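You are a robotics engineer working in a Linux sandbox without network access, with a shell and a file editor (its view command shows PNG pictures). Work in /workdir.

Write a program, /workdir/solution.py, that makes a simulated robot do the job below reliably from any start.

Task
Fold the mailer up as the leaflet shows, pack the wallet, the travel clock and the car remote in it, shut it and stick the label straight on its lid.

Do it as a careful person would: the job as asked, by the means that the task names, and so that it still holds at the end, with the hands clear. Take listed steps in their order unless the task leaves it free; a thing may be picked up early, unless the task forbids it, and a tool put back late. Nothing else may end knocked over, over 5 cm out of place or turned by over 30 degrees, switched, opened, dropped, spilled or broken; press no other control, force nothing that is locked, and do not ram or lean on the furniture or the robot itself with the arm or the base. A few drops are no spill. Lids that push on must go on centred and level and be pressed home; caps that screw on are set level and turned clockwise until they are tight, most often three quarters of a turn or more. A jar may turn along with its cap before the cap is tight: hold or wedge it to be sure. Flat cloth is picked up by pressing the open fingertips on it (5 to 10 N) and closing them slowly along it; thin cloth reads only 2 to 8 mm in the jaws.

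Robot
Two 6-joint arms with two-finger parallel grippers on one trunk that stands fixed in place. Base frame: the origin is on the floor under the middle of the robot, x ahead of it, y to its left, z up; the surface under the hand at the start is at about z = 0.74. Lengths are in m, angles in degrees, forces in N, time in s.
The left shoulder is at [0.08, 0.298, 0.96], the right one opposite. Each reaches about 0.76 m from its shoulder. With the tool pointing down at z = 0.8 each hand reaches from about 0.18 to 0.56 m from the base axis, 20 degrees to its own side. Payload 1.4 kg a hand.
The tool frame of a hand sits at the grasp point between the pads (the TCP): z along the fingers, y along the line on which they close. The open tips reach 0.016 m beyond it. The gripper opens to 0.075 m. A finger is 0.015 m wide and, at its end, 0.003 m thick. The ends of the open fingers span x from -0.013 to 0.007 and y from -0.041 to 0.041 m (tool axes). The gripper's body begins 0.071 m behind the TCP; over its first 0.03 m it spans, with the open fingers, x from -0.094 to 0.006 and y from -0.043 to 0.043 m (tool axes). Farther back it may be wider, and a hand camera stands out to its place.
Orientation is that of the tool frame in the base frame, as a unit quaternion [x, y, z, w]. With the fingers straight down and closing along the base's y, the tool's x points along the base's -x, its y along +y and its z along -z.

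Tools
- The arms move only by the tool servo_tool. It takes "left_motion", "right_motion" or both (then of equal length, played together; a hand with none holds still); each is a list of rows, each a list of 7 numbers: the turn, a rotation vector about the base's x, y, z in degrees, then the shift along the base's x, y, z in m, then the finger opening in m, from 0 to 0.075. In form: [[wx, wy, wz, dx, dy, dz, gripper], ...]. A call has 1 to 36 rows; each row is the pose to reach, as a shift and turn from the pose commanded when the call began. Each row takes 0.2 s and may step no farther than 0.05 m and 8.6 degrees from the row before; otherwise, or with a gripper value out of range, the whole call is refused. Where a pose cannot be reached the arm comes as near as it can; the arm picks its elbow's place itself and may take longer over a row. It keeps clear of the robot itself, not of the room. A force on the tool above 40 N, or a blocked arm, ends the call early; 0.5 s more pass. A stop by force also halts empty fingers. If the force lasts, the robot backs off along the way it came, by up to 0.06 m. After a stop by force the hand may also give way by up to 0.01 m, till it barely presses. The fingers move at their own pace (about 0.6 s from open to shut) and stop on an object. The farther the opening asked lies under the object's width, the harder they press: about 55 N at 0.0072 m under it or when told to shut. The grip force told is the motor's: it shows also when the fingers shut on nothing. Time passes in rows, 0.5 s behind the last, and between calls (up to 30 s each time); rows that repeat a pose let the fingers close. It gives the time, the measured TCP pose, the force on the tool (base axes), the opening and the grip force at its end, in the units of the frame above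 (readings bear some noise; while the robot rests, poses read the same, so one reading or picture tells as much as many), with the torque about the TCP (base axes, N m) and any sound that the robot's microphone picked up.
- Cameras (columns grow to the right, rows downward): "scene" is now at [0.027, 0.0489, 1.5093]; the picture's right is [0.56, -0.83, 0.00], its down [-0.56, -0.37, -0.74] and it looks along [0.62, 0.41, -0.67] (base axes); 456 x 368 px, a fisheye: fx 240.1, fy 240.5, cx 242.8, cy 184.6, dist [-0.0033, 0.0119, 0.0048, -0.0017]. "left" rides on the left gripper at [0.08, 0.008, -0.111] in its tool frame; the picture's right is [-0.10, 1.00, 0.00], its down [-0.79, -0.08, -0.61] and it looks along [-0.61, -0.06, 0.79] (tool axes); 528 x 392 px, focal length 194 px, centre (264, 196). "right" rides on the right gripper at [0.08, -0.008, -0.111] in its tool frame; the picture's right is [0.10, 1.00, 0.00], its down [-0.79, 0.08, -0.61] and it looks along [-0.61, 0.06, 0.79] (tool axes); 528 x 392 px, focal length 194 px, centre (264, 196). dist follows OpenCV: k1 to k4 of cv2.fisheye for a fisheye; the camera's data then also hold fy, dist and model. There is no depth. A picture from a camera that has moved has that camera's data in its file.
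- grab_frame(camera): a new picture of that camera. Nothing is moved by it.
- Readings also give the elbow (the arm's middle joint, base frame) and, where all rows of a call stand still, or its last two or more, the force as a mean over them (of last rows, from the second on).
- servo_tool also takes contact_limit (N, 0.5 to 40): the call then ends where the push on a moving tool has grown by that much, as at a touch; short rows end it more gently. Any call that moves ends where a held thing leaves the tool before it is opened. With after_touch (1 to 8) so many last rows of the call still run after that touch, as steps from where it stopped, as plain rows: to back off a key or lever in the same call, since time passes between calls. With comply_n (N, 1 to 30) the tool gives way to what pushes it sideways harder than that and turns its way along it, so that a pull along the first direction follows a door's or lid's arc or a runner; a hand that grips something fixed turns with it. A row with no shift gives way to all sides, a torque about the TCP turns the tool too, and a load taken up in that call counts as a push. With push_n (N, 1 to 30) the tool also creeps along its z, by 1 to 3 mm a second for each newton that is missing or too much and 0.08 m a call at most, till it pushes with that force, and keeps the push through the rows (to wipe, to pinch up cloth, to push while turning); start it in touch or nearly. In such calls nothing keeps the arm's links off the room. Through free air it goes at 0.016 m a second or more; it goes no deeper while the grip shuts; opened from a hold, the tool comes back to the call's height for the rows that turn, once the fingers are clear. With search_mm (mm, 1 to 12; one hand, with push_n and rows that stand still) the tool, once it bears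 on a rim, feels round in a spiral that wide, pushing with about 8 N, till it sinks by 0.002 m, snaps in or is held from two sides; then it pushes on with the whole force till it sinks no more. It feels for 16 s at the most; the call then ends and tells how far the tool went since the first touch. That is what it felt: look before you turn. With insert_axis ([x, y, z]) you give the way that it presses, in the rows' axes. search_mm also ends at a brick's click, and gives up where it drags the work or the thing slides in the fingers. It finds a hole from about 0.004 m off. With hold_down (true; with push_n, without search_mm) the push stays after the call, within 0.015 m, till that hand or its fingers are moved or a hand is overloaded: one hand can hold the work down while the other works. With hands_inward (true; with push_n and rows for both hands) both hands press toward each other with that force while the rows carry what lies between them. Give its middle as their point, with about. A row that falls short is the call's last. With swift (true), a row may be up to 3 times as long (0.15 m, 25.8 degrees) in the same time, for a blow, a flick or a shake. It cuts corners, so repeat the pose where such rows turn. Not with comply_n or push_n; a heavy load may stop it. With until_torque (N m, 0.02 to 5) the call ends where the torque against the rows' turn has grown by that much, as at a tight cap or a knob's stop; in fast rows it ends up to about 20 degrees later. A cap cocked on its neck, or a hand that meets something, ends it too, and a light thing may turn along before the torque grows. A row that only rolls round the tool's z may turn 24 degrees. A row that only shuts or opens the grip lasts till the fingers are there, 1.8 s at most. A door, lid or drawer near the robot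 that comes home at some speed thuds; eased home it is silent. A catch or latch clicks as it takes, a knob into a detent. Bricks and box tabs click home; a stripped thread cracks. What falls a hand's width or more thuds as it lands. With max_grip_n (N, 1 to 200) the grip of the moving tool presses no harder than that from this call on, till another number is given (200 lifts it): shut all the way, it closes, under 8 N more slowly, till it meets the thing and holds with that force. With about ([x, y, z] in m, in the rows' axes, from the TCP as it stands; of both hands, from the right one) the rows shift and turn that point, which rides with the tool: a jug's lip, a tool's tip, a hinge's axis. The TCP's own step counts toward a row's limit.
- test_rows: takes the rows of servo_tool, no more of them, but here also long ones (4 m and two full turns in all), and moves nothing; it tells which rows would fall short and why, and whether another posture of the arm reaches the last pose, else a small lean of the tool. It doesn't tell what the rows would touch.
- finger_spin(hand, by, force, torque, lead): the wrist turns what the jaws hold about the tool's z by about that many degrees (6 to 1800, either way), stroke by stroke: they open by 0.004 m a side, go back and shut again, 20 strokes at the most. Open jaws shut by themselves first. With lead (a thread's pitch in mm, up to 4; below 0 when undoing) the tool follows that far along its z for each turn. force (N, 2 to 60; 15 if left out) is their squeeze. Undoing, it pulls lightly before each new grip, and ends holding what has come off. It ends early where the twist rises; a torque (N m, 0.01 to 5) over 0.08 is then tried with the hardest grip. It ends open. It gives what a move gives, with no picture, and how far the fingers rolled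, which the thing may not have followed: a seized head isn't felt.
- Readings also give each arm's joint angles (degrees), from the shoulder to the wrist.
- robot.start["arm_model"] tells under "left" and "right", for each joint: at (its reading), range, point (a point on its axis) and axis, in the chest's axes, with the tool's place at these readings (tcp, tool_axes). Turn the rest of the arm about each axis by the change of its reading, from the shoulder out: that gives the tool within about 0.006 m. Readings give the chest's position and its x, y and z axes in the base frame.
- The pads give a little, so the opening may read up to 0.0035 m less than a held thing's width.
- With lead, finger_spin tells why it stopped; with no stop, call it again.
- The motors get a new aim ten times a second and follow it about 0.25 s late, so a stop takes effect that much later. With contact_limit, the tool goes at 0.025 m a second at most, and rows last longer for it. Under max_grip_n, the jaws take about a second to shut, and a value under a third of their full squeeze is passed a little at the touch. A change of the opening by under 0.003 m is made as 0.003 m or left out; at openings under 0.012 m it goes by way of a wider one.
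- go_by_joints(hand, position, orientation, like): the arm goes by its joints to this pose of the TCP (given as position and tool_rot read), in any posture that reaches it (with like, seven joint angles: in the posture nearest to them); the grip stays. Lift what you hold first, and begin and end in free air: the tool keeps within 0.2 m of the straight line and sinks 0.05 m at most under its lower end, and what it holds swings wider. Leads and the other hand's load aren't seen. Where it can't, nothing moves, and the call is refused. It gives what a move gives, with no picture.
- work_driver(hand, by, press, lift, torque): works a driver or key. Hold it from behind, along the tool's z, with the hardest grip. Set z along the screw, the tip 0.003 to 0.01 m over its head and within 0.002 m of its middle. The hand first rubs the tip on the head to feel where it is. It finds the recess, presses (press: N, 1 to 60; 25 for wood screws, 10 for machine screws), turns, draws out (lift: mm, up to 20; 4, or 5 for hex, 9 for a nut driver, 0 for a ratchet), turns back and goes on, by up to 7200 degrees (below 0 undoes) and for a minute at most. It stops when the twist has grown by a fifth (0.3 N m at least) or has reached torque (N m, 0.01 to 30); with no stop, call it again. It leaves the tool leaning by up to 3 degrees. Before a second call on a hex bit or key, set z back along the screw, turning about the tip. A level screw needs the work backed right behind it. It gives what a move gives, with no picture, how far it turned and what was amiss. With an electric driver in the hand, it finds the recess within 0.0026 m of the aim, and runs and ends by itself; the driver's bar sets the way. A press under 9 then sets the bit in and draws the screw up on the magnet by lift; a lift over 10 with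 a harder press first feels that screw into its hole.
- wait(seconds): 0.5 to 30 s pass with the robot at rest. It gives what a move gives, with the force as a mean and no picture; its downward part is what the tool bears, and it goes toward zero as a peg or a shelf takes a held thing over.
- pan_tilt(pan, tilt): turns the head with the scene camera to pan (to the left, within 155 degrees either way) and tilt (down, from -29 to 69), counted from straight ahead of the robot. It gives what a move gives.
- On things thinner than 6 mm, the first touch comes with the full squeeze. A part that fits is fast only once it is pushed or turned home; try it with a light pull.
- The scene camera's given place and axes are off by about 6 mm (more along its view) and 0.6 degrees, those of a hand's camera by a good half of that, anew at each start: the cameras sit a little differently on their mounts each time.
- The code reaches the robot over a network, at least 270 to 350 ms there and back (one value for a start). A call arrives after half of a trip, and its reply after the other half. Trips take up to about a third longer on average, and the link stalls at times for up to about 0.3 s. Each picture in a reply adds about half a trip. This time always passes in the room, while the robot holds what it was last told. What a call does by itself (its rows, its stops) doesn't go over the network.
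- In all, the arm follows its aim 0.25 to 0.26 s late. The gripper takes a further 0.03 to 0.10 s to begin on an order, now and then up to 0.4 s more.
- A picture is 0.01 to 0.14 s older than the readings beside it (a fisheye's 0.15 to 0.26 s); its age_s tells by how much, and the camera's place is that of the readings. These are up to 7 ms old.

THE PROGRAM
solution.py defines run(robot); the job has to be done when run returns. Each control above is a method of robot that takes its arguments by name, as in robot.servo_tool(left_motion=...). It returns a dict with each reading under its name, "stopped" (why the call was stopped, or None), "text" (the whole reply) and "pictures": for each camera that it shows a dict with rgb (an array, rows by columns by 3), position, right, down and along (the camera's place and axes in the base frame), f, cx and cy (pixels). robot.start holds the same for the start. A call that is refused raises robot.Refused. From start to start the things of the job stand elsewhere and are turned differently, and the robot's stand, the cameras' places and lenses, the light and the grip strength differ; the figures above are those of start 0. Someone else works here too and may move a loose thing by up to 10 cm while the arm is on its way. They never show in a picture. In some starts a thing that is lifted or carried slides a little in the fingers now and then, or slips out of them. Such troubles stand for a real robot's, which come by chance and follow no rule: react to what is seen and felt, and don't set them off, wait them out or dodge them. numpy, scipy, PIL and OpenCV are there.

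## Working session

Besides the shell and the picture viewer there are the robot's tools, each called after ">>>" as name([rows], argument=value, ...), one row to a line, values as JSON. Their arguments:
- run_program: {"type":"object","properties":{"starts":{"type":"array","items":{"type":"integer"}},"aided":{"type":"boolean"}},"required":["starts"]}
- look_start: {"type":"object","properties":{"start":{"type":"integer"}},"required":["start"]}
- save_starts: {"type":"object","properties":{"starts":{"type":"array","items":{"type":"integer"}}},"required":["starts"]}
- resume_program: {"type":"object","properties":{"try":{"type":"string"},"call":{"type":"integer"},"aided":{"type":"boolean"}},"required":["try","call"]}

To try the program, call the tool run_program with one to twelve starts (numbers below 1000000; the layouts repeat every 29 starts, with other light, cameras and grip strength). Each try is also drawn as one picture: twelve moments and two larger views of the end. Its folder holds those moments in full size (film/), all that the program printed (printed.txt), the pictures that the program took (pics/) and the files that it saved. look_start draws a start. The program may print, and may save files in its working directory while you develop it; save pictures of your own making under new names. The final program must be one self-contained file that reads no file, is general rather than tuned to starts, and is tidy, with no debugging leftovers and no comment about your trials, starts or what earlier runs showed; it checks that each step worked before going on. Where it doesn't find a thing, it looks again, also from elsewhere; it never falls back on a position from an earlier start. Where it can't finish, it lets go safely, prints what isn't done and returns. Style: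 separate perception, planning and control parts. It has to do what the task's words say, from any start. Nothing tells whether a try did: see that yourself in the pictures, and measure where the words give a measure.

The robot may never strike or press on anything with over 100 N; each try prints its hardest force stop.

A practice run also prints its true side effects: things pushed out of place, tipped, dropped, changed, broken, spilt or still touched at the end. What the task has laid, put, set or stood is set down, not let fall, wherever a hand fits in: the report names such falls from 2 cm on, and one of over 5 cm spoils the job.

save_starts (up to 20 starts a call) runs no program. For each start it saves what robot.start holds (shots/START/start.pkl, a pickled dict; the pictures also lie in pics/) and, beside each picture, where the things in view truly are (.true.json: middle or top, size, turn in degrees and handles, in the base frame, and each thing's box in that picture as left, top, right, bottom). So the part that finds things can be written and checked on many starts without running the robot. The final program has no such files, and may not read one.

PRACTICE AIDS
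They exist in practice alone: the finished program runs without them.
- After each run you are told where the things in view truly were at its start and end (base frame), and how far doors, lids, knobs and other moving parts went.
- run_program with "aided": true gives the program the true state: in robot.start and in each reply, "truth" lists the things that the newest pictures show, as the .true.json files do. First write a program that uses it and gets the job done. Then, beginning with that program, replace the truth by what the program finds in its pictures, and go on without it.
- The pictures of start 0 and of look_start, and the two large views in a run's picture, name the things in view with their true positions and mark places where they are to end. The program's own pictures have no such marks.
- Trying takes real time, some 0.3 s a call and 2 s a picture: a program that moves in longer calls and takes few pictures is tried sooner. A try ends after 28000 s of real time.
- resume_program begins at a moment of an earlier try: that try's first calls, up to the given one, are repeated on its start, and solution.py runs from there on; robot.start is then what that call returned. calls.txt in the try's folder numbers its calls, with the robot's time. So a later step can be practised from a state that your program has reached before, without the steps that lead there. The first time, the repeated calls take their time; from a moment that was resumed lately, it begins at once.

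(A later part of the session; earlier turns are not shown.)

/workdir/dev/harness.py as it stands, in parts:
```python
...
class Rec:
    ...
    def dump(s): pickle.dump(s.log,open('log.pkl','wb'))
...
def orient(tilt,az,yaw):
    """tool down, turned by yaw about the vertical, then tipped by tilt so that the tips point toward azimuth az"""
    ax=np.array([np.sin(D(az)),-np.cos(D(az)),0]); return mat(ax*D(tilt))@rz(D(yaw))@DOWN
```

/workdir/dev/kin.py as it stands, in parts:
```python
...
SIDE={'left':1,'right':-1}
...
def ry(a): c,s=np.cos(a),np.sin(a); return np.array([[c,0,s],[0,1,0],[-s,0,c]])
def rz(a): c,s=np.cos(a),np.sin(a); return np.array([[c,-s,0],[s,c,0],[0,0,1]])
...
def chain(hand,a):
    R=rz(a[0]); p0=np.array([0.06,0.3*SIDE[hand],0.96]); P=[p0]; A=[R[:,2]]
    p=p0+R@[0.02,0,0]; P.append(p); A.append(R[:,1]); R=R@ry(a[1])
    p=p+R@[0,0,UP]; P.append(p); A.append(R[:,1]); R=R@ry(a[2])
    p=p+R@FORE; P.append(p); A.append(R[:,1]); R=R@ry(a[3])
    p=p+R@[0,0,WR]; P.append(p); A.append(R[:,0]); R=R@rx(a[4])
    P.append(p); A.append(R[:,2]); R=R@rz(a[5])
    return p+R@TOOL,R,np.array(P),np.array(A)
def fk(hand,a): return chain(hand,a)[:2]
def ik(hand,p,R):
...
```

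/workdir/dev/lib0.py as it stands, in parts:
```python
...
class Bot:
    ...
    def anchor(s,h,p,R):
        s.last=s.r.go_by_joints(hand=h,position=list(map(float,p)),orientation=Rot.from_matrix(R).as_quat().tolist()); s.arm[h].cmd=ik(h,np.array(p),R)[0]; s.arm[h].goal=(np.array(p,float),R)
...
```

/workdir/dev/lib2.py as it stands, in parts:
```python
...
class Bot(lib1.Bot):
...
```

View /workdir/v/a.png

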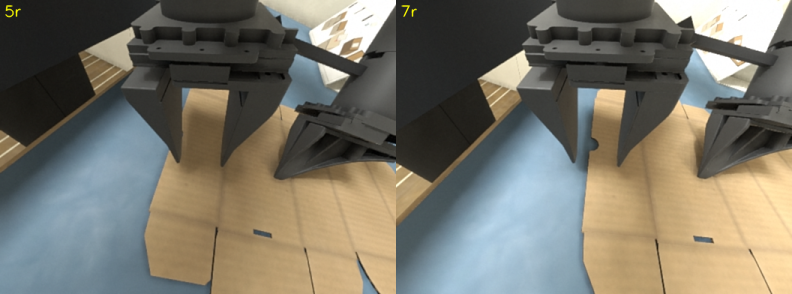

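```bash
cd /workdir; cat > dev/clear.py <<'EOF'
import numpy as np
from scipy.spatial import cKDTree
from kin import *
def boxpts(lo,hi,step=8):
    g=[np.linspace(a,b,max(2,int(np.ceil((b-a)/step))+1)) for a,b in zip(lo,hi)]
    P=np.stack(np.meshgrid(*g,indexing='ij'),-1).reshape(-1,3); return P[((P==lo)|(P==hi)).any(1)]
def cyl(a,b,r,step=10):
    a,b=np.array(a,float),np.array(b,float); L=np.linalg.norm(b-a); t=(b-a)/L; u=np.cross(t,[0,1,0.01]); u/=np.linalg.norm(u); v=np.cross(t,u)
    n=max(4,int(2*np.pi*r/step)); an=np.arange(n)*2*np.pi/n; ring=np.outer(np.cos(an),u)+np.outer(np.sin(an),v)
    return np.concatenate([a+t*s+r*ring for s in np.linspace(0,L,max(2,int(L/step)+1))]+[e+r*0.5*ring for e in (a,b)])
def finger():
    P=[]
    for s,x0,x1,t in zip(S:=np.arange(0,77,4.),np.interp(S,[0,56,68,76],[-7,-52,-95,-95]),np.interp(S,[0,76],[6,10]),np.interp(S,[0,20,40,55,66,76],[3,7,12,18,25,25])):
        for x in np.linspace(x0,x1,max(3,int((x1-x0)/6))): P+=[(x,0,16-s),(x,t,16-s)]
    return np.array(P)
FING=finger()
def handparts(h,g):
    g=g*1000; s=SIDE[h]
    return {'f+':FING+[0,g/2,0],'f-':FING*[1,-1,1]-[0,g/2,0],'rail':boxpts([-94,-43,-86],[8,43,-60]),'motor':np.r_[cyl([-44,0,-86],[-44,0,-192],28),boxpts([-92,-18,-106],[-72,18,-86])],
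      'cam':np.r_[cyl([-20,0,-116],[80,8*s,-116],4),boxpts([70,8*s-12,-128],[96,8*s+12,-104])]}
def armparts(h,a,g):
    p,T,P,A=chain(h,a); out={k:v/1000@T.T+p for k,v in handparts(h,g).items()}
    R4=rz(a[0])@ry(a[1]+a[2]+a[3]); R3=rz(a[0])@ry(a[1]+a[2])
    out['j5']=cyl([-95,0,0],[-25,0,0],29)/1000@R4.T+P[4]
    out['j4']=np.r_[cyl([0,-35,0],[0.1,35,0],32),cyl([-10,0,0],[-60,0,60],25)]/1000@R4.T+P[3]
    out['fore']=cyl([-60,0,0],[-60,0,245],32,15)/1000@R3.T+P[2]
    out['upper']=cyl(P[1]*1000,P[2]*1000,40,20)/1000
    return out
def pair(pa,pb):
    na=[k for k in pa for _ in pa[k]]; nb=[k for k in pb for _ in pb[k]]
    d,j=cKDTree(np.concatenate(list(pb.values()))).query(np.concatenate(list(pa.values())),distance_upper_bound=0.08); i=d.argmin()
    return (d[i]*1000,na[i],nb[j[i]]) if np.isfinite(d[i]) else (80,'','')
def platform(pa):
    best=(80,'')
    for k,P in pa.items():
        if k=='upper': continue
        d=np.linalg.norm(np.maximum(0,np.maximum(P-[0.14,0.45,0.89],[-1,-0.45,0.8]-P)),axis=1).min()*1000; best=min(best,(d,k))
    return best
EOF
cat > solution.py <<'EOF'
import sys; sys.path.insert(0,'/workdir/dev')
from lib2 import *
def run(robot):
    b=Bot(robot); rng=np.random.default_rng(0); out=[]
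    def rnd(h):
        while True:
            R=orient(rng.uniform(0,55),rng.uniform(-20,110)*-SIDE[h],rng.uniform(-45,110)*-SIDE[h]); p=np.array([rng.uniform(.33,.48),rng.uniform(0,.08)*SIDE[h],rng.uniform(.83,.9)])
            if min(ik(h,p+d,R)[1] for d in ([0,0,0],[0,0.25*SIDE[h],0],[0,-0.1*SIDE[h],0]))>0.05: return p,R
    for i in range(14):
        pl,Rl=rnd('left'); b.anchor('right',[0.3,-0.45,0.95],orient(0,0,0)); b.anchor('left',pl,Rl)
        for j in range(8):
            p,R=rnd('right'); p0,R0=fk('right',b.arm['right'].cmd); w=list(np.degrees(rv(R@R0.T))); g=0.075
            if j<6: rows=[w+list(p+[0,-0.25,0]-p0)+[g],w+list(p+[0,0.1,0]-p0)+[g]]
            else: p[1]=-0.1; rows=[w+list(p+[0,-0.1,0]-p0)+[g],w+list(p+[-0.25,-0.1,-0.06]-p0)+[g]]
            r=robot.test_rows(right_motion=[[float(x) for x in q] for q in rows]); out.append((b.q('left'),p0,R0,rows,r['text']))
            if i==0: print(r['text'][:330])
    pickle.dump(out,open('tr.pkl','wb'))
EOF
```

```text
(no output)
```

>>> run_program(starts=[11])

```text
start 11: the program ran to its end; ended at 69 s after 140 calls; force stops 0; side effects: none; picture: runs/022_start11/film.png
truly, at the start (base frame, m): mailer middle [0.388, 0.004, 0.741], turned -81.0 degrees; wallet middle [0.401, 0.49, 0.748], turned 153.0 degrees; mailer inside top [0.392, 0.005, 0.743], turned -81.0 degrees; travel clock middle [0.325, 0.33, 0.748], turned 50.0 degrees; car remote middle [0.535, -0.195, 0.748], turned 34.0 degrees; label middle [0.376, -0.354, 0.815], turned -106.0 degrees; mailer left inner wall middle [0.355, 0.213, 0.741], turned to -0.0 degrees (shut 90.0, open 0.0); mailer left wall top middle [0.361, 0.175, 0.741], turned to -0.0 degrees (shut 90.0, open 0.0); mailer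 left outer wall middle [0.367, 0.137, 0.741], turned to -0.0 degrees (shut 90.0, open 0.0); label feeder middle [0.422, -0.367, 0.777], turned -106.0 degrees; mailer left back ear middle [0.451, 0.133, 0.741], turned to 0.0 degrees (shut 90.0, open 0.0); mailer left front ear middle [0.288, 0.107, 0.741], turned to -0.0 degrees (shut 90.0, open 0.0); mailer left lid wing middle [0.534, 0.142, 0.741], turned to 0.0 degrees (shut 90.0, open 0.0); mailer back wall middle [0.471, 0.018, 0.741], turned to -0.0 degrees (shut 90.0, open 0.0); mailer front wall middle [0.305, -0.009, 0.741], turned to 0.0 degrees (shut 90.0, open 0.0); mailer lid middle [0.553, 0.031, 0.741], turned to -0.0 degrees (shut 90.0, open 0.0)
truly, at the end (base frame, m): mailer middle [0.388, 0.004, 0.741], turned -81.0 degrees; wallet middle [0.401, 0.49, 0.748], turned 153.0 degrees; mailer inside top [0.392, 0.005, 0.743], turned -81.0 degrees; travel clock middle [0.325, 0.33, 0.748], turned 50.0 degrees; car remote middle [0.535, -0.195, 0.748], turned 34.0 degrees; label middle [0.376, -0.354, 0.815], turned -106.0 degrees; mailer back wall middle [0.471, 0.018, 0.741], turned to -0.0 degrees (shut 90.0, open 0.0); mailer left outer wall middle [0.367, 0.137, 0.741], turned to -0.0 degrees (shut 90.0, open 0.0); mailer left back ear middle [0.451, 0.133, 0.741], turned to 0.0 degrees (shut 90.0, open 0.0); mailer front wall middle [0.305, -0.009, 0.741], turned to 0.0 degrees (shut 90.0, open 0.0); mailer left front ear middle [0.288, 0.107, 0.741], turned to -0.0 degrees (shut 90.0, open 0.0); mailer left wall top middle [0.361, 0.175, 0.741], turned to -0.0 degrees (shut 90.0, open 0.0); mailer lid middle [0.553, 0.031, 0.741], turned to -0.0 degrees (shut 90.0, open 0.0); mailer left lid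 wing middle [0.534, 0.142, 0.741], turned to 0.0 degrees (shut 90.0, open 0.0); mailer right back ear middle [0.488, -0.098, 0.741], turned to 0.0 degrees (shut 90.0, open 0.0); mailer right outer wall middle [0.409, -0.128, 0.741], turned to -0.0 degrees (shut 90.0, open 0.0)
truly, parts that move: mailer left inner wall turns from 90 (shut) to 0 (open) degrees: -0 at the start, -0 to -0 on the way, -0 at the end; mailer left wall top turns from 90 (shut) to 0 (open) degrees: -0 at the start, -0 to -0 on the way, -0 at the end; mailer left outer wall turns from 90 (shut) to 0 (open) degrees: -0 at the start, -0 to -0 on the way, -0 at the end; mailer left back ear turns from 90 (shut) to 0 (open) degrees: 0 at the start, 0 to 0 on the way, 0 at the end; mailer left front ear turns from 90 (shut) to 0 (open) degrees: -0 at the start, -0 to -0 on the way, -0 at the end; mailer left lid wing turns from 90 (shut) to 0 (open) degrees: 0 at the start, 0 to 0 on the way, 0 at the end; mailer back wall turns from 90 (shut) to 0 (open) degrees: -0 at the start, -0 to -0 on the way, -0 at the end; mailer front wall turns from 90 (shut) to 0 (open) degrees: 0 at the start, 0 to 0 on the way, 0 at the end
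every row is in reach
right hand would fall short: row 2 (row 2: the arm would meet the other arm; short by 0.12 m and 0.0 degrees; no clear posture reaches the last pose from here)
every row is in reach
right hand would fall short: row 2 (row 2: the arm would meet the other arm; short by 0.013 m and 0.0 degrees; no clear posture reaches the last pose from here; it does with the tool turned by [-5.0, 14.0, 1.0] degrees about the base axes)
every row is in reach
every row is in reach
right hand would fall short: row 2 (row 2: the arm would meet the robot's body; short by 0.036 m and 0.0 degrees; no clear posture reaches the last pose from here; it does with the tool turned by [-24.0, 16.0, -10.0] degrees about the base axes)
right hand would fall short: row 2 (row 2: the arm would meet the robot's body; short by 0.115 m and 0.0 degrees; no clear posture reaches the last pose from here)
```

```bash
cd /workdir; ls; ls dev runs; cat dev/harness.py dev/lib0.py
```

```text
dev
pics
runs
shots
solution.py
start0
v
dev:
__pycache__
clear.py
flatfit.py
harness.py
kin.py
lib0.py
lib1.py
lib2.py
out.sh
p4.pkl
p4b.pkl
res.sh
show.py
t1.py
t2.py
t3.py
t4.py
t5.py
t6.py
t7.py
util.py
view.py

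runs:
003_start2
004_start11
005_start11
006_start11
007_start11
008_start11
009_start11
010_start11
010_start12
011_start11
012_start11
013_start11
014_start11
015_start11
016_start11
017_start11
018_start11
019_start11
020_start11
021_start11
022_start11
import numpy as np, pickle, time, traceback
from scipy.spatial.transform import Rotation as Rot
from kin import *
class Rec:
    def __init__(s,robot):
        s.r=robot; s.start=robot.start; s.Refused=robot.Refused; s.log=[('start',{},robot.start)]
    def __getattr__(s,n):
        f=getattr(s.r,n)
        def g(**k):
            r=f(**k); s.log.append((n,k,r)); return r
        return g
    def dump(s): pickle.dump(s.log,open('log.pkl','wb'))
def rv(R): return Rot.from_matrix(R).as_rotvec()
def mat(v): return Rot.from_rotvec(v).as_matrix()
def orient(tilt,az,yaw):
    """tool down, turned by yaw about the vertical, then tipped by tilt so that the tips point toward azimuth az"""
    ax=np.array([np.sin(D(az)),-np.cos(D(az)),0]); return mat(ax*D(tilt))@rz(D(yaw))@DOWN
"""experiment library"""
import numpy as np, cv2, pickle, time
from scipy.optimize import least_squares
from scipy.spatial.transform import Rotation as Rot
from kin import *
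from harness import Rec, orient, mat, rv
import flatfit as ff
from util import camR, project, ray, onplane
np.set_printoptions(suppress=True,linewidth=200,precision=3)
CAM={h:(mat(D(v)),np.array([0.08,0.008*SIDE[h],-0.111])) for h,v in (('left',[-28.47,-31.35,91.76]),('right',[-30.6,-27.71,81.09]))}
K=np.array([194.55,263.5,195.5,0]); SAG=D([0,0.05,0.05,0.48,1.1,1.1]); TZ=0.74
def grav(h,a):
    p,R,P,A=chain(h,a)
    C=np.array([(P[1]+P[2])/2,(P[2]+P[3])/2,(P[3]+P[4])/2,P[4],P[4]+R@[0.005,0,0.08]]); m=np.array([1.47,0.98,0.47,0.4,0.7])*9.81
    out=np.zeros(6)
    for j in range(1,6):
        d=m[j-1:]@(C[j-1:]-P[j]); out[j]=-d[1]*A[j,0]+d[0]*A[j,1]
    return out
class Arm:
    def __init__(s,h): s.h=h; s.x=np.zeros(18); s.b0=np.array([0.06,0.3*SIDE[h],0.96]); s.cmd=None; s.g=0.075; s.goal=None
    def pose(s,a,x=None,tau=None):
        x=s.x if x is None else x
        p,T=fk(s.h,a+D(x[:6])+SAG*(grav(s.h,a) if tau is None else tau)); B=mat(D(x[12:15]))
        return B@(p-s.b0)+s.b0+x[15:18]/1000,B@T
    def cam(s,a,x=None,tau=None):
        x=s.x if x is None else x
        p,T=s.pose(a,x,tau); return T@mat(D(x[6:9]))@CAM[s.h][0],p+T@(CAM[s.h][1]+x[9:12]/1000)
    def solve(s,p,R,F=None):
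        if F is not None:
            a,m=s.solve(p,R); t,T,P,A=chain(s.h,a); t=t+T@[0,0,0.016]
            return a+(np.cross(t-P,F)*A).sum(1)/STIFF,m
        B=mat(D(s.x[12:15])); a,m=ik(s.h,B.T@(np.asarray(p)-s.b0-s.x[15:18]/1000)+s.b0,B.T@R)
        a=a-D(s.x[:6]); return a-SAG*grav(s.h,a),m
STIFF=np.array([80,80,80,16,11.5,11.])
PRIOR=np.r_[0.7,1,1,1.5,1.5,3,[.25]*3,[3.5]*3,[.5]*3,[5]*3]
class Bot:
    def __init__(s,robot):
        s.r=Rec(robot); s.last=robot.start; s.arm={h:Arm(h) for h in SIDE}; s.box=np.zeros(3)
    def save(s,name):
        pickle.dump((s.arm,s.box,len(s.r.log)-1+getattr(s,'n0',0),{k:v for k,v in s.__dict__.items() if k.startswith('k_')}),open(name+'.pkl','wb')); print('CHECKPOINT',name,len(s.r.log)-1+getattr(s,'n0',0))
    def load(s,path): s.arm,s.box,s.n0,ex=pickle.load(open(path,'rb')); s.__dict__.update(ex)
    def q(s,h):
        a=ik(h,np.array(s.last[h+'_position']),Rot.from_quat(s.last[h+'_tool_rot']).as_matrix())[0]
        return 0.5*(a+joints(h,s.last[h+'_joint angles']))
    def anchor(s,h,p,R):
        s.last=s.r.go_by_joints(hand=h,position=list(map(float,p)),orientation=Rot.from_matrix(R).as_quat().tolist()); s.arm[h].cmd=ik(h,np.array(p),R)[0]; s.arm[h].goal=(np.array(p,float),R)
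    def play(s,paths,hold=1,**kw):
        """paths: hand -> list of (joint angles, grip)"""
        n=max(len(v) for v in paths.values())+hold
        paths={h:list(v)+[v[-1]]*(n-len(v)) for h,v in paths.items()}
        for i in range(0,n,36):
            args={}
            for h,v in paths.items():
                p0,R0=fk(h,s.arm[h].cmd); rows=[]
                for a,g in v[i:i+36]:
                    p,R=fk(h,a); rows.append([*map(float,np.degrees(rv(R@R0.T))),*map(float,p-p0),float(g)])
                args[h+'_motion']=rows; s.arm[h].cmd,s.arm[h].g=v[i:i+36][-1]
            s.last=s.r.servo_tool(**args,**kw)
            if s.last['stopped']: print('STOPPED',s.last['stopped'])
            for k in s.last:
                if not k.startswith(('left_','right_','chest','head pan','stopped','text','time_s','truth','pictures')) and 'joints allow' not in k: print('NOTE',k,s.last[k])
                if 'out of reach' in k: raise RuntimeError(k)
        return s.last
    def jpath(s,h,p,R,g=None,v=0.04):
        A=s.arm[h]; a0=A.cmd; a1,m=A.solve(p,R); g=A.g if g is None else g
        if m<0: print('UNREACHABLE',h,p,np.degrees(a1))
        for n in range(1,100):
            Q=[a0+(a1-a0)*i/n for i in range(n+1)]; P=[fk(h,a) for a in Q]
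            if all(np.linalg.norm(P[i][0]-P[i+1][0])<v and np.linalg.norm(rv(P[i][1]@P[i+1][1].T))<D(8) for i in range(n)): break
        A.goal=(np.array(p,float),R); return [(a,g) for a in Q[1:]]
    def lpath(s,h,way,v=0.01,w=6,g=None):
        A=s.arm[h]; out=[]; g=A.g if g is None else g
        for wp in way:
            p,R=wp[:2]; g=wp[2] if len(wp)>2 and wp[2] is not None else g; F0=getattr(A,'F',np.zeros(3)); F=np.array(wp[3],float) if len(wp)>3 else np.zeros(3); A.F=F
            p0,R0=A.goal; p=np.array(p,float); d=rv(R@R0.T); n=max(1,int(np.ceil(max(np.linalg.norm(p-p0)/v,np.linalg.norm(d)/D(w),np.linalg.norm(F-F0)/2.5))))
            for i in range(1,n+1):
                a,m=A.solve(p0+(p-p0)*i/n,mat(d*i/n)@R0,F0+(F-F0)*i/n); out.append((a,g))
                if m<0: print('UNREACHABLE',h,p,np.degrees(a))
            A.goal=(p,R)
        return out
    def go(s,h,p,R,g=None): return s.play({h:s.jpath(h,p,R,g)},2)
    def line(s,h,way,v=0.01,g=None,hold=2,**kw): return s.play({h:s.lpath(h,way,v,g=g)},hold,**kw)
    def pic(s,c):
        p=s.r.grab_frame(camera=c)['pictures'][c]
        if c in SIDE: p['q']=s.q(c); p['pose']=s.arm[c].cam(p['q'])
        p['tools']={h:s.arm[h].pose(s.q(h))+(s.last[h+'_width'],) for h in SIDE}; p['box']=s.box.copy()
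        return p
    def calibrate(s,box):
        s.box=np.array(box,float); P,N=ff.samples(); obs=[]; rng=np.random.default_rng(0)
        M=rz(box[2]); c=np.array([box[0],box[1],TZ]); mid=c+M@[0,0.05,0]
        for h in SIDE:
            sd=SIDE[h]; s.go(h,[0.33,0.15*sd,0.97],DOWN)
            for tilt,az,yaw,z in [(0,0,0,.95),(35,-90,-30,.9),(35,0,0,.97),(20,-45,-120,.92),(30,60,-90,.9),(10,180,-45,.88),(40,-120,-70,.95),(25,-45,45,.95)]:
                R=orient(tilt,az*sd,yaw*sd); v=R@[-0.2,0,0.98]; p=mid+v*(z-TZ)/v[2]-R@[0.05,0,0]; p[2]=z
                if s.arm[h].solve(p,R)[1]<0.05: print('skip',h,tilt,az,yaw); continue
                s.go(h,p,R); pc=s.pic(h); Rc,o=pc['pose']
                Rc,o,good,q,n,r=ff.fitpose(pc['rgb'],M.T@Rc,M.T@(o-c),K,P,N)
                if good.sum()>120 and r.std()<0.5: obs.append((h,pc['q'],Rc,o,grav(h,pc['q'])))
                else: print('bad fit',good.sum(),r.std())
            s.go(h,[0.33,0.15*sd,0.97],DOWN); s.go(h,[0.25,0.45*sd,1.0],orient(0,0,30*sd))
        def res(x):
            M=rz(box[2]+x[38]/1000); c=np.array([box[0]+x[36]/1000,box[1]+x[37]/1000,TZ]); out=[]
            for h,a,Rc,o,tau in obs:
                R2,o2=s.arm[h].cam(a,x[:18] if h=='left' else x[18:36],tau)
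                out+=list((o2-M@o-c)*1000/0.45)+list(np.degrees(rv(R2@(M@Rc).T))/0.07)
            return np.r_[out,x[:18]/PRIOR,x[18:36]/PRIOR,x[36:]/np.array(s.boxprior)]
        x=least_squares(res,np.zeros(39)).x; print('cal',len(obs),res(x)[:-39].std(),x[36:]); print(x[:18]); print(x[18:36])
        s.arm['left'].x=x[:18]; s.arm['right'].x=x[18:36]; s.box=s.box+x[36:]/1000
        for h in SIDE: s.arm[h].goal=s.arm[h].pose(s.arm[h].cmd)
    boxprior=[0.5,0.5,3]
    def W(s,p): return rz(s.box[2])@(np.array(p,float)/1000)+[s.box[0],s.box[1],TZ]
    def B(s,p): return rz(s.box[2]).T@(p-np.array([s.box[0],s.box[1],TZ]))*1000
    def tip(s,h,pb,tilt,az,yaw,pt=(0,0,0.016)):
        """tool pose with tool point pt at the box-frame point pb (mm); az, yaw in the frame in which the box stands at -90"""
        R=rz(s.box[2]+np.pi/2)@orient(tilt,az,yaw); return s.W(pb)-R@np.array(pt),R
    def where(s,h,pt=(0,0,0.016)):
        p,R=s.arm[h].pose(s.q(h)); return s.B(p+R@np.array(pt)).round(1)
    def rep(s,h,tag=''):
        A=s.arm[h]; print(tag,h[0],'cmd',s.B(A.goal[0]+A.goal[1]@[0,0,0.016]).round(1),'is',s.where(h),'dq',np.degrees(s.q(h)-A.cmd).round(2),'F',(rz(s.box[2]).T@s.last.get(h+'_mean force',s.last[h+'_contact_force'])).round(1),'w',s.last[h+'_width'])
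    def truth(s):
        print('  truth',' '.join(''.join(w[0] for w in t['name'].split()[1:])+'=%.0f'%t['now'] for t in s.last.get('truth',[]) if abs(t.get('now',0))>0.6),[(t['centre'],t['yaw'],t['tilt']) for t in s.last.get('truth',[]) if t['name']=='mailer'])
```

```bash
cd /workdir; cat dev/lib1.py dev/lib2.py dev/kin.py dev/clear.py
```

```text
"""experiment library, with friction feed-forward"""
from lib0 import *
import lib0
LAG=D([0.15,0.28,0.24,0.17,0.22,0.2])
class Bot(lib0.Bot):
    verbose=False
    def play(s,paths,hold=1,**kw):
        out={}
        for h,v in paths.items():
            A=s.arm[h]; des=getattr(A,'des',A.cmd); sg=getattr(A,'sg',np.zeros(6)); o=[]
            for it in v:
                a,g=it[:2]; a0=it[2] if len(it)>2 else a
                sg=np.clip(sg+(a0-des)/D(0.08),-1,1); des=a0; o.append((a+sg*LAG,g))
            A.des,A.sg=des,sg; out[h]=o
        return super().play(out,hold,**kw)
    def lpath(s,h,way,v=0.01,w=6,g=None):
        A=s.arm[h]; out=[]; g=A.g if g is None else g
        for wp in way:
            p,R=wp[:2]; g=wp[2] if len(wp)>2 and wp[2] is not None else g; F0=getattr(A,'F',np.zeros(3)); F=np.array(wp[3],float) if len(wp)>3 else np.zeros(3); A.F=F
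            p0,R0=A.goal; p=np.array(p,float); d=rv(R@R0.T); n=max(1,int(np.ceil(max(np.linalg.norm(p-p0)/v,np.linalg.norm(d)/D(w),np.linalg.norm(F-F0)/2.5)-1e-6)))
            for i in range(1,n+1):
                pi,Ri=p0+(p-p0)*i/n,mat(d*i/n)@R0
                a,m=A.solve(pi,Ri,F0+(F-F0)*i/n); out.append((a,g,A.solve(pi,Ri)[0]))
                if m<0: print('UNREACHABLE',h,p,np.degrees(a))
            A.goal=(p,R)
        return out
    def Fb(s,f): return rz(s.box[2])@np.array(f,float)
    def rep(s,h,tag=''):
        A=s.arm[h]; print(tag,h[0],'cmd',s.B(A.goal[0]+A.goal[1]@[0,0,0.016]).round(1),'is',s.where(h),'F',(rz(s.box[2]).T@s.last.get(h+'_mean force',s.last[h+'_contact_force'])).round(1),'w',s.last[h+'_width'],s.last.get('sound',''))
    def ang(s):
        return {''.join(w[0] for w in t['name'].split()[1:]):t['now'] for t in s.last.get('truth',[]) if 'now' in t}
"""experiment library: box-frame waypoints"""
from lib1 import *
import lib1, lib0
def solve(s,p,R,F=None,pt=(0,0,0.016)):
    B=mat(D(s.x[12:15])); a,m=ik(s.h,B.T@(np.asarray(p)-s.b0-s.x[15:18]/1000)+s.b0,B.T@R)
    a=a-D(s.x[:6]); a=a-SAG*grav(s.h,a)
    if F is not None:
        t,T,P,A=chain(s.h,a); tau=(np.cross(t+T@np.array(getattr(s,'pt',pt))-P,F)*A).sum(1); a=a+tau*(1/STIFF+SAG)
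    return a,m
lib0.Arm.solve=solve
def cs(a): return np.cos(D(a)),np.sin(D(a))
class Bot(lib1.Bot):
    def T(s,p,tilt,az,yaw,g=0,F=(0,0,0),side=0,px=0):
        """waypoint: fingertip (side 0: between the fingers, +-1: that finger's inner corner) at box point p"""
        pt=(px/1000,side*g/2000,0.016); return s.tip(None,p,tilt,az,yaw,pt)+(g/1000,s.Fb(F),pt)
    def lpath(s,h,way,v=0.01,w=6,g=None):
        A=s.arm[h]; out=[]
        for wp in way:
            if len(wp)>4: A.pt=wp[4]
            out+=super().lpath(h,[wp],v,w,g)
        return out
    def goto(s,**k):
        s.play({{'l':'left','r':'right'}[h]:s.jpath({'l':'left','r':'right'}[h],*w[:3]) for h,w in k.items()},1)
    def move(s,v=0.01,hold=2,**k):
        s.play({{'l':'left','r':'right'}[h]:s.lpath({'l':'left','r':'right'}[h],w,v) for h,w in k.items()},hold)
    def st(s,tag='',hands='lr'):
        o=[]
        for h in SIDE:
            if h[0] in hands: o+=[h[0],s.where(h,getattr(s.arm[h],'pt',(0,0,0.016))).round().astype(int),(rz(s.box[2]).T@s.last.get(h+'_mean force',s.last[h+'_contact_force'])).round().astype(int)]
        m=[(s.B(np.array(t['centre'])).round().astype(int),round(t['yaw']-np.degrees(s.box[2])),t['tilt']) for t in s.last.get('truth',[]) if t['name']=='mailer']
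        print(tag,*o,' '.join('%s=%.0f'%kv for kv in sorted(s.ang().items()) if abs(kv[1])>0.6),*(m[0] if m else ()),*[str(v) for k,v in s.last.items() if 'sound' in k or 'heard' in k])
    def look(s,*c):
        for k in c or ('scene',): s.pic({'l':'left','r':'right'}.get(k,k))
    def retrue(s):
        for t in s.last.get('truth',[]):
            if t['name']=='mailer': s.box=np.array([*t['centre'][:2],D(t['yaw'])])
import numpy as np
from scipy.spatial.transform import Rotation as Rot
SIDE={'left':1,'right':-1}
def rx(a): c,s=np.cos(a),np.sin(a); return np.array([[1,0,0],[0,c,-s],[0,s,c]])
def ry(a): c,s=np.cos(a),np.sin(a); return np.array([[c,0,s],[0,1,0],[-s,0,c]])
def rz(a): c,s=np.cos(a),np.sin(a); return np.array([[c,-s,0],[s,c,0],[0,0,1]])
D=np.radians
UP=0.264; FORE=np.array([-0.06,0,0.245]); WR=0.074; TOOL=np.array([0.0443,0,0.1662])
LO=D([-148,-88,2,-88,-88,-118]); HI=D([148,118,175,88,88,118])
def joints(hand,q):
    s=SIDE[hand]; return D([-s*q[0],q[1],q[3],q[4],-s*(q[5]-90),-s*q[6]])
def chain(hand,a):
    R=rz(a[0]); p0=np.array([0.06,0.3*SIDE[hand],0.96]); P=[p0]; A=[R[:,2]]
    p=p0+R@[0.02,0,0]; P.append(p); A.append(R[:,1]); R=R@ry(a[1])
    p=p+R@[0,0,UP]; P.append(p); A.append(R[:,1]); R=R@ry(a[2])
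    p=p+R@FORE; P.append(p); A.append(R[:,1]); R=R@ry(a[3])
    p=p+R@[0,0,WR]; P.append(p); A.append(R[:,0]); R=R@rx(a[4])
    P.append(p); A.append(R[:,2]); R=R@rz(a[5])
    return p+R@TOOL,R,np.array(P),np.array(A)
def fk(hand,a): return chain(hand,a)[:2]
def ik(hand,p,R):
    w=np.asarray(p)-R@TOOL-[0.06,0.3*SIDE[hand],0.96]
    a0=np.arctan2(w[1],w[0]); M=rz(-a0)@R
    a4=-np.arcsin(np.clip(M[1,2],-1,1)); th=np.arctan2(M[0,2],M[2,2])%(2*np.pi); a5=np.arctan2(M[1,0],M[1,1])
    u=np.hypot(w[0],w[1])-0.02-WR*np.sin(th); v=w[2]-WR*np.cos(th)
    L=np.linalg.norm(FORE); d=np.hypot(u,v); c=(d*d-UP*UP-L*L)/(2*UP*L)
    e=np.arccos(np.clip(c,-1,1)); a1=np.arctan2(u,v)-np.arctan2(L*np.sin(e),UP+L*np.cos(e)); a2=e+np.arctan2(0.06,0.245)
    a=np.array([a0,a1,a2,th-a1-a2,a4,a5])
    margin=min(np.min(a-LO),np.min(HI-a),(UP+L-d)*10)
    return a,margin
DOWN=np.diag([-1.,1,-1])
import numpy as np
from scipy.spatial import cKDTree
from kin import *
def boxpts(lo,hi,step=8):
    g=[np.linspace(a,b,max(2,int(np.ceil((b-a)/step))+1)) for a,b in zip(lo,hi)]
    P=np.stack(np.meshgrid(*g,indexing='ij'),-1).reshape(-1,3); return P[((P==lo)|(P==hi)).any(1)]
def cyl(a,b,r,step=10):
    a,b=np.array(a,float),np.array(b,float); L=np.linalg.norm(b-a); t=(b-a)/L; u=np.cross(t,[0,1,0.01]); u/=np.linalg.norm(u); v=np.cross(t,u)
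    n=max(4,int(2*np.pi*r/step)); an=np.arange(n)*2*np.pi/n; ring=np.outer(np.cos(an),u)+np.outer(np.sin(an),v)
    return np.concatenate([a+t*s+r*ring for s in np.linspace(0,L,max(2,int(L/step)+1))]+[e+r*0.5*ring for e in (a,b)])
def finger():
    P=[]
    for s,x0,x1,t in zip(S:=np.arange(0,77,4.),np.interp(S,[0,56,68,76],[-7,-52,-95,-95]),np.interp(S,[0,76],[6,10]),np.interp(S,[0,20,40,55,66,76],[3,7,12,18,25,25])):
        for x in np.linspace(x0,x1,max(3,int((x1-x0)/6))): P+=[(x,0,16-s),(x,t,16-s)]
    return np.array(P)
FING=finger()
def handparts(h,g):
    g=g*1000; s=SIDE[h]
    return {'f+':FING+[0,g/2,0],'f-':FING*[1,-1,1]-[0,g/2,0],'rail':boxpts([-94,-43,-86],[8,43,-60]),'motor':np.r_[cyl([-44,0,-86],[-44,0,-192],28),boxpts([-92,-18,-106],[-72,18,-86])],
      'cam':np.r_[cyl([-20,0,-116],[80,8*s,-116],4),boxpts([70,8*s-12,-128],[96,8*s+12,-104])]}
def armparts(h,a,g):
    p,T,P,A=chain(h,a); out={k:v/1000@T.T+p for k,v in handparts(h,g).items()}
    R4=rz(a[0])@ry(a[1]+a[2]+a[3]); R3=rz(a[0])@ry(a[1]+a[2])
    out['j5']=cyl([-95,0,0],[-25,0,0],29)/1000@R4.T+P[4]
    out['j4']=np.r_[cyl([0,-35,0],[0.1,35,0],32),cyl([-10,0,0],[-60,0,60],25)]/1000@R4.T+P[3]
    out['fore']=cyl([-60,0,0],[-60,0,245],32,15)/1000@R3.T+P[2]
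    out['upper']=cyl(P[1]*1000,P[2]*1000,40,20)/1000
    return out
def pair(pa,pb):
    na=[k for k in pa for _ in pa[k]]; nb=[k for k in pb for _ in pb[k]]
    d,j=cKDTree(np.concatenate(list(pb.values()))).query(np.concatenate(list(pa.values())),distance_upper_bound=0.08); i=d.argmin()
    return (d[i]*1000,na[i],nb[j[i]]) if np.isfinite(d[i]) else (80,'','')
def platform(pa):
    best=(80,'')
    for k,P in pa.items():
        if k=='upper': continue
        d=np.linalg.norm(np.maximum(0,np.maximum(P-[0.14,0.45,0.89],[-1,-0.45,0.8]-P)),axis=1).min()*1000; best=min(best,(d,k))
    return best
```

```bash
cd /workdir; ls v shots shots/11 | head -120; cat solution.py | head -60; cat dev/res.sh dev/out.sh dev/show.py dev/view.py dev/util.py dev/flatfit.py
```

```text
shots:
0
1
10
11
12
13
14
15
16
17
18
19
2
20
21
22
23
24
25
26
27
28
3
4
5
6
7
8
9

shots/11:
pics
start.pkl

v:
a.png
all0.png
all1.png
all2.png
b.png
comp.png
s0_left.png
s0_right.png
s0_scene.png
import sys; sys.path.insert(0,'/workdir/dev')
from lib2 import *
def run(robot):
    b=Bot(robot); rng=np.random.default_rng(0); out=[]
    def rnd(h):
        while True:
            R=orient(rng.uniform(0,55),rng.uniform(-20,110)*-SIDE[h],rng.uniform(-45,110)*-SIDE[h]); p=np.array([rng.uniform(.33,.48),rng.uniform(0,.08)*SIDE[h],rng.uniform(.83,.9)])
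            if min(ik(h,p+d,R)[1] for d in ([0,0,0],[0,0.25*SIDE[h],0],[0,-0.1*SIDE[h],0]))>0.05: return p,R
    for i in range(14):
        pl,Rl=rnd('left'); b.anchor('right',[0.3,-0.45,0.95],orient(0,0,0)); b.anchor('left',pl,Rl)
        for j in range(8):
            p,R=rnd('right'); p0,R0=fk('right',b.arm['right'].cmd); w=list(np.degrees(rv(R@R0.T))); g=0.075
            if j<6: rows=[w+list(p+[0,-0.25,0]-p0)+[g],w+list(p+[0,0.1,0]-p0)+[g]]
            else: p[1]=-0.1; rows=[w+list(p+[0,-0.1,0]-p0)+[g],w+list(p+[-0.25,-0.1,-0.06]-p0)+[g]]
            r=robot.test_rows(right_motion=[[float(x) for x in q] for q in rows]); out.append((b.q('left'),p0,R0,rows,r['text']))
            if i==0: print(r['text'][:330])
    pickle.dump(out,open('tr.pkl','wb'))
cd /workdir; python3 dev/show.py last "${1:-0:20}" ${2:-4} ${3:-0.75} > /dev/null
cd /workdir; cut -c1-${1:-200} $(ls -d runs/* | tail -1)/printed.txt
import sys,glob; sys.path.insert(0,'/workdir/dev')
from view import *
n=sys.argv[1]
if n=='last': n=sorted(glob.glob('/workdir/runs/*'))[-1].split('/')[-1].split('_')[0]
P=pics(runlog(n)); P=[p for p in P if p[0]>0]
sel=eval('P['+sys.argv[2]+']') if len(sys.argv)>2 and ':' in sys.argv[2] else ([p for p in P if p[0] in eval('['+sys.argv[2]+']')] if len(sys.argv)>2 else P)
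print(len(P),[(p[0],p[1][0]) for p in sel])
cols=int(sys.argv[3]) if len(sys.argv)>3 else 4; sc=float(sys.argv[4]) if len(sys.argv)>4 else 0.75
def prep(c,im):
    if c=='scene': return cv2.resize(im[20:236,83:373],(528,392),interpolation=cv2.INTER_CUBIC)
    return im[::-1,::-1]
sheet([prep(p[1],p[2]['rgb']) for p in sel],'/workdir/v/a.png',cols,sc,[f'{p[0]}{p[1][0]}' for p in sel])
import pickle, numpy as np, cv2, glob, sys
def runlog(n):
    d=sorted(glob.glob(f'/workdir/runs/{int(n):03d}_*'))[0]
    return pickle.load(open(d+'/log.pkl','rb'))
def pics(log):
    """(call index, camera, picture, last readings)"""
    out=[]; last=log[0][2]
    for i,(n,k,r) in enumerate(log):
        if 'left_position' in r: last=r
        for c,p in r.get('pictures',{}).items(): out.append((i,c,p,last))
    return out
def sheet(ims,path,cols=4,scale=1.0,labels=None):
    ims=[cv2.resize(np.ascontiguousarray(i),None,fx=scale,fy=scale,interpolation=cv2.INTER_AREA if scale<1 else cv2.INTER_CUBIC) for i in ims]
    h=max(i.shape[0] for i in ims); w=max(i.shape[1] for i in ims); rows=(len(ims)+cols-1)//cols
    W=np.zeros((rows*h,min(cols,len(ims))*w,3),np.uint8)
    for k,i in enumerate(ims):
        if i.ndim==2: i=np.dstack([i]*3)
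        i=i.copy()
        if labels is not None: cv2.putText(i,str(labels[k]),(4,16),0,0.5,(255,255,0),1,cv2.LINE_AA)
        W[k//cols*h:k//cols*h+i.shape[0],k%cols*w:k%cols*w+i.shape[1]]=i
    cv2.imwrite(path,W[...,::-1])
import numpy as np, cv2, pickle, json
from scipy.spatial.transform import Rotation as Rot
def load(s): return pickle.load(open(f'/workdir/shots/{s}/start.pkl','rb'))
def truth(s):
    T={}
    for c in ['scene','left','right']:
        for t in json.load(open(f'/workdir/shots/{s}/pics/000_{c}.true.json'))['things']: T[t['name']]=t
    return T
def camR(p):
    R=np.array([p['right'],p['down'],p['along']],float).T
    u,_,v=np.linalg.svd(R); return u@v
def project(p,P):
    P=np.asarray(P,float); X=(P-np.asarray(p['position']))@camR(p)
    if p.get('model')=='fisheye':
        r=np.hypot(X[...,0],X[...,1]); th=np.arctan2(r,X[...,2]); k=p['dist']
        d=th*(1+k[0]*th**2+k[1]*th**4+k[2]*th**6+k[3]*th**8)/np.maximum(r,1e-9)
        return np.stack([p['f']*d*X[...,0]+p['cx'],p['fy']*d*X[...,1]+p['cy']],-1)
    z=np.maximum(X[...,2],1e-6)
    return np.stack([p['f']*X[...,0]/z+p['cx'],p['f']*X[...,1]/z+p['cy']],-1)
def ray(p,uv):
    uv=np.asarray(uv,float)
    x=(uv[...,0]-p['cx'])/p['f']; y=(uv[...,1]-p['cy'])/p.get('fy',p['f'])
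    if p.get('model')=='fisheye':
        d=np.hypot(x,y); th=d.copy(); k=p['dist']
        for _ in range(10): th=d/(1+k[0]*th**2+k[1]*th**4+k[2]*th**6+k[3]*th**8)
        s=np.sin(th)/np.maximum(d,1e-9); v=np.stack([x*s,y*s,np.cos(th)],-1)
    else: v=np.stack([x,y,np.ones_like(x)],-1)
    return v@camR(p).T
def onplane(p,uv,z):
    v=ray(p,uv); o=np.asarray(p['position']); return o+v*((z-o[2])/v[...,2])[...,None]
def topview(p,z=0.741,x0=0.05,x1=0.95,y0=-0.75,y1=0.75,res=0.002):
    xs=np.arange(x1,x0,-res); ys=np.arange(y1,y0,-res)
    X,Y=np.meshgrid(xs,ys,indexing='ij'); uv=project(p,np.stack([X,Y,np.full_like(X,z)],-1)).astype(np.float32)
    return cv2.remap(p['rgb'],uv[...,0],uv[...,1],cv2.INTER_CUBIC)
import numpy as np, cv2
from scipy.ndimage import map_coordinates
from scipy.optimize import least_squares
from kin import *
from util import *
def mat(v): return Rot.from_rotvec(v).as_matrix()
def rv(R): return Rot.from_matrix(R).as_rotvec()
HALF=[(12,-120.7),(95,-120.7),None,(97,-118.7),(115.6,-117.2),(140.6,-102.5),(140.6,-57),None,(145,-50.9),(170,-50.9),None,(173,-46.7),(246.2,-43.6),(246.2,-12),None,(246.2,12),(246.2,43.6),(173,46.7),None,(170,50.9),(145,50.9),None,(140.6,57),(140.6,102.5),(115.6,117.2),None,(110,128.2),(120,134.2),(130.3,142.2),(140.6,152.3),(149.6,163.5),(149.6,186.9),(90,208.2),None,(83,218),(83,258),None,(62,280.5),(0,280.5)]
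def samples(half=HALF,step=4):
    P=[];N=[]
    for a,b in zip(half,half[1:]):
        if a is None or b is None: continue
        a=np.array(a,float);b=np.array(b,float);L=np.linalg.norm(b-a);n=max(1,int(L/step)); t=(b-a)/L
        for i in range(n):
            p=a+(b-a)*(i+.5)/n
            for s in (1,-1): P.append([s*p[0],p[1],3]); N.append([s*t[1],-t[0],0])
    return np.array(P)/1000,np.array(N)
def proj(R,o,K,P):
    X=(P-o)@R; z=np.maximum(X[:,2],1e-3); x=X[:,:2]/z[:,None]; r2=(x**2).sum(1,keepdims=True)
    return K[0]*x*(1+K[3]*r2)+K[1:3]
def edges(rgb,R,o,K,P,N,rad):
    f=rgb.astype(np.float32); g=cv2.GaussianBlur(f[...,0]-0.6*f[...,2],(0,0),0.7); ch=cv2.GaussianBlur(np.log((f[...,0]+5)/(f[...,2]+5)),(0,0),1.0)
    T=np.cross(N,[0,0,1]); u=proj(R,o,K,P); t=proj(R,o,K,P+T*1e-4)-u; n=np.stack([t[:,1],-t[:,0]],1); n/=np.linalg.norm(n,axis=1,keepdims=True)+1e-12
    n*=np.sign(((proj(R,o,K,P+N*1e-4)-u)*n).sum(1))[:,None]
    s=np.arange(-rad-4,rad+4.01,0.5); Q=u[:,None]+n[:,None]*s[None,:,None]
    G=map_coordinates(g,[Q[...,1],Q[...,0]],order=1,cval=np.nan); C=map_coordinates(ch,[Q[...,1],Q[...,0]],order=1,cval=np.nan)
    d=G[:,6:-10]-G[:,10:-6]; ok=(C[:,:-16]>0.25)&(C[:,16:]<-0.12)
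    d=np.nan_to_num(d); sc=np.where(ok,d,0); k=np.clip(sc.argmax(1),1,d.shape[1]-2); i=np.arange(len(P))
    a,b,c=d[i,k-1],d[i,k],d[i,k+1]; off=s[8:-8][k]+0.5*np.clip(0.5*(a-c)/np.minimum(a-2*b+c,-1e-6),-1,1)
    good=(sc[i,k]>8)&(((P-o)@R)[:,2]>0.02)
    return good,u+n*off[:,None],n
def fitpose(rgb,R,o,K,P,N,rads=(25,15,8,4,3,2)):
    for rad in rads:
        good,q,n=edges(rgb,R,o,K,P,N,rad)
        def res(x): return np.r_[((proj(mat(x[:3])@R,o+x[3:],K,P[good])-q[good])*n[good]).sum(1),x*3]
        x=least_squares(res,np.zeros(6),loss='cauchy',f_scale=rad/5).x; r=res(x)[:-6]
        R=mat(x[:3])@R; o=o+x[3:]
    return R,o,good,q,n,r
```

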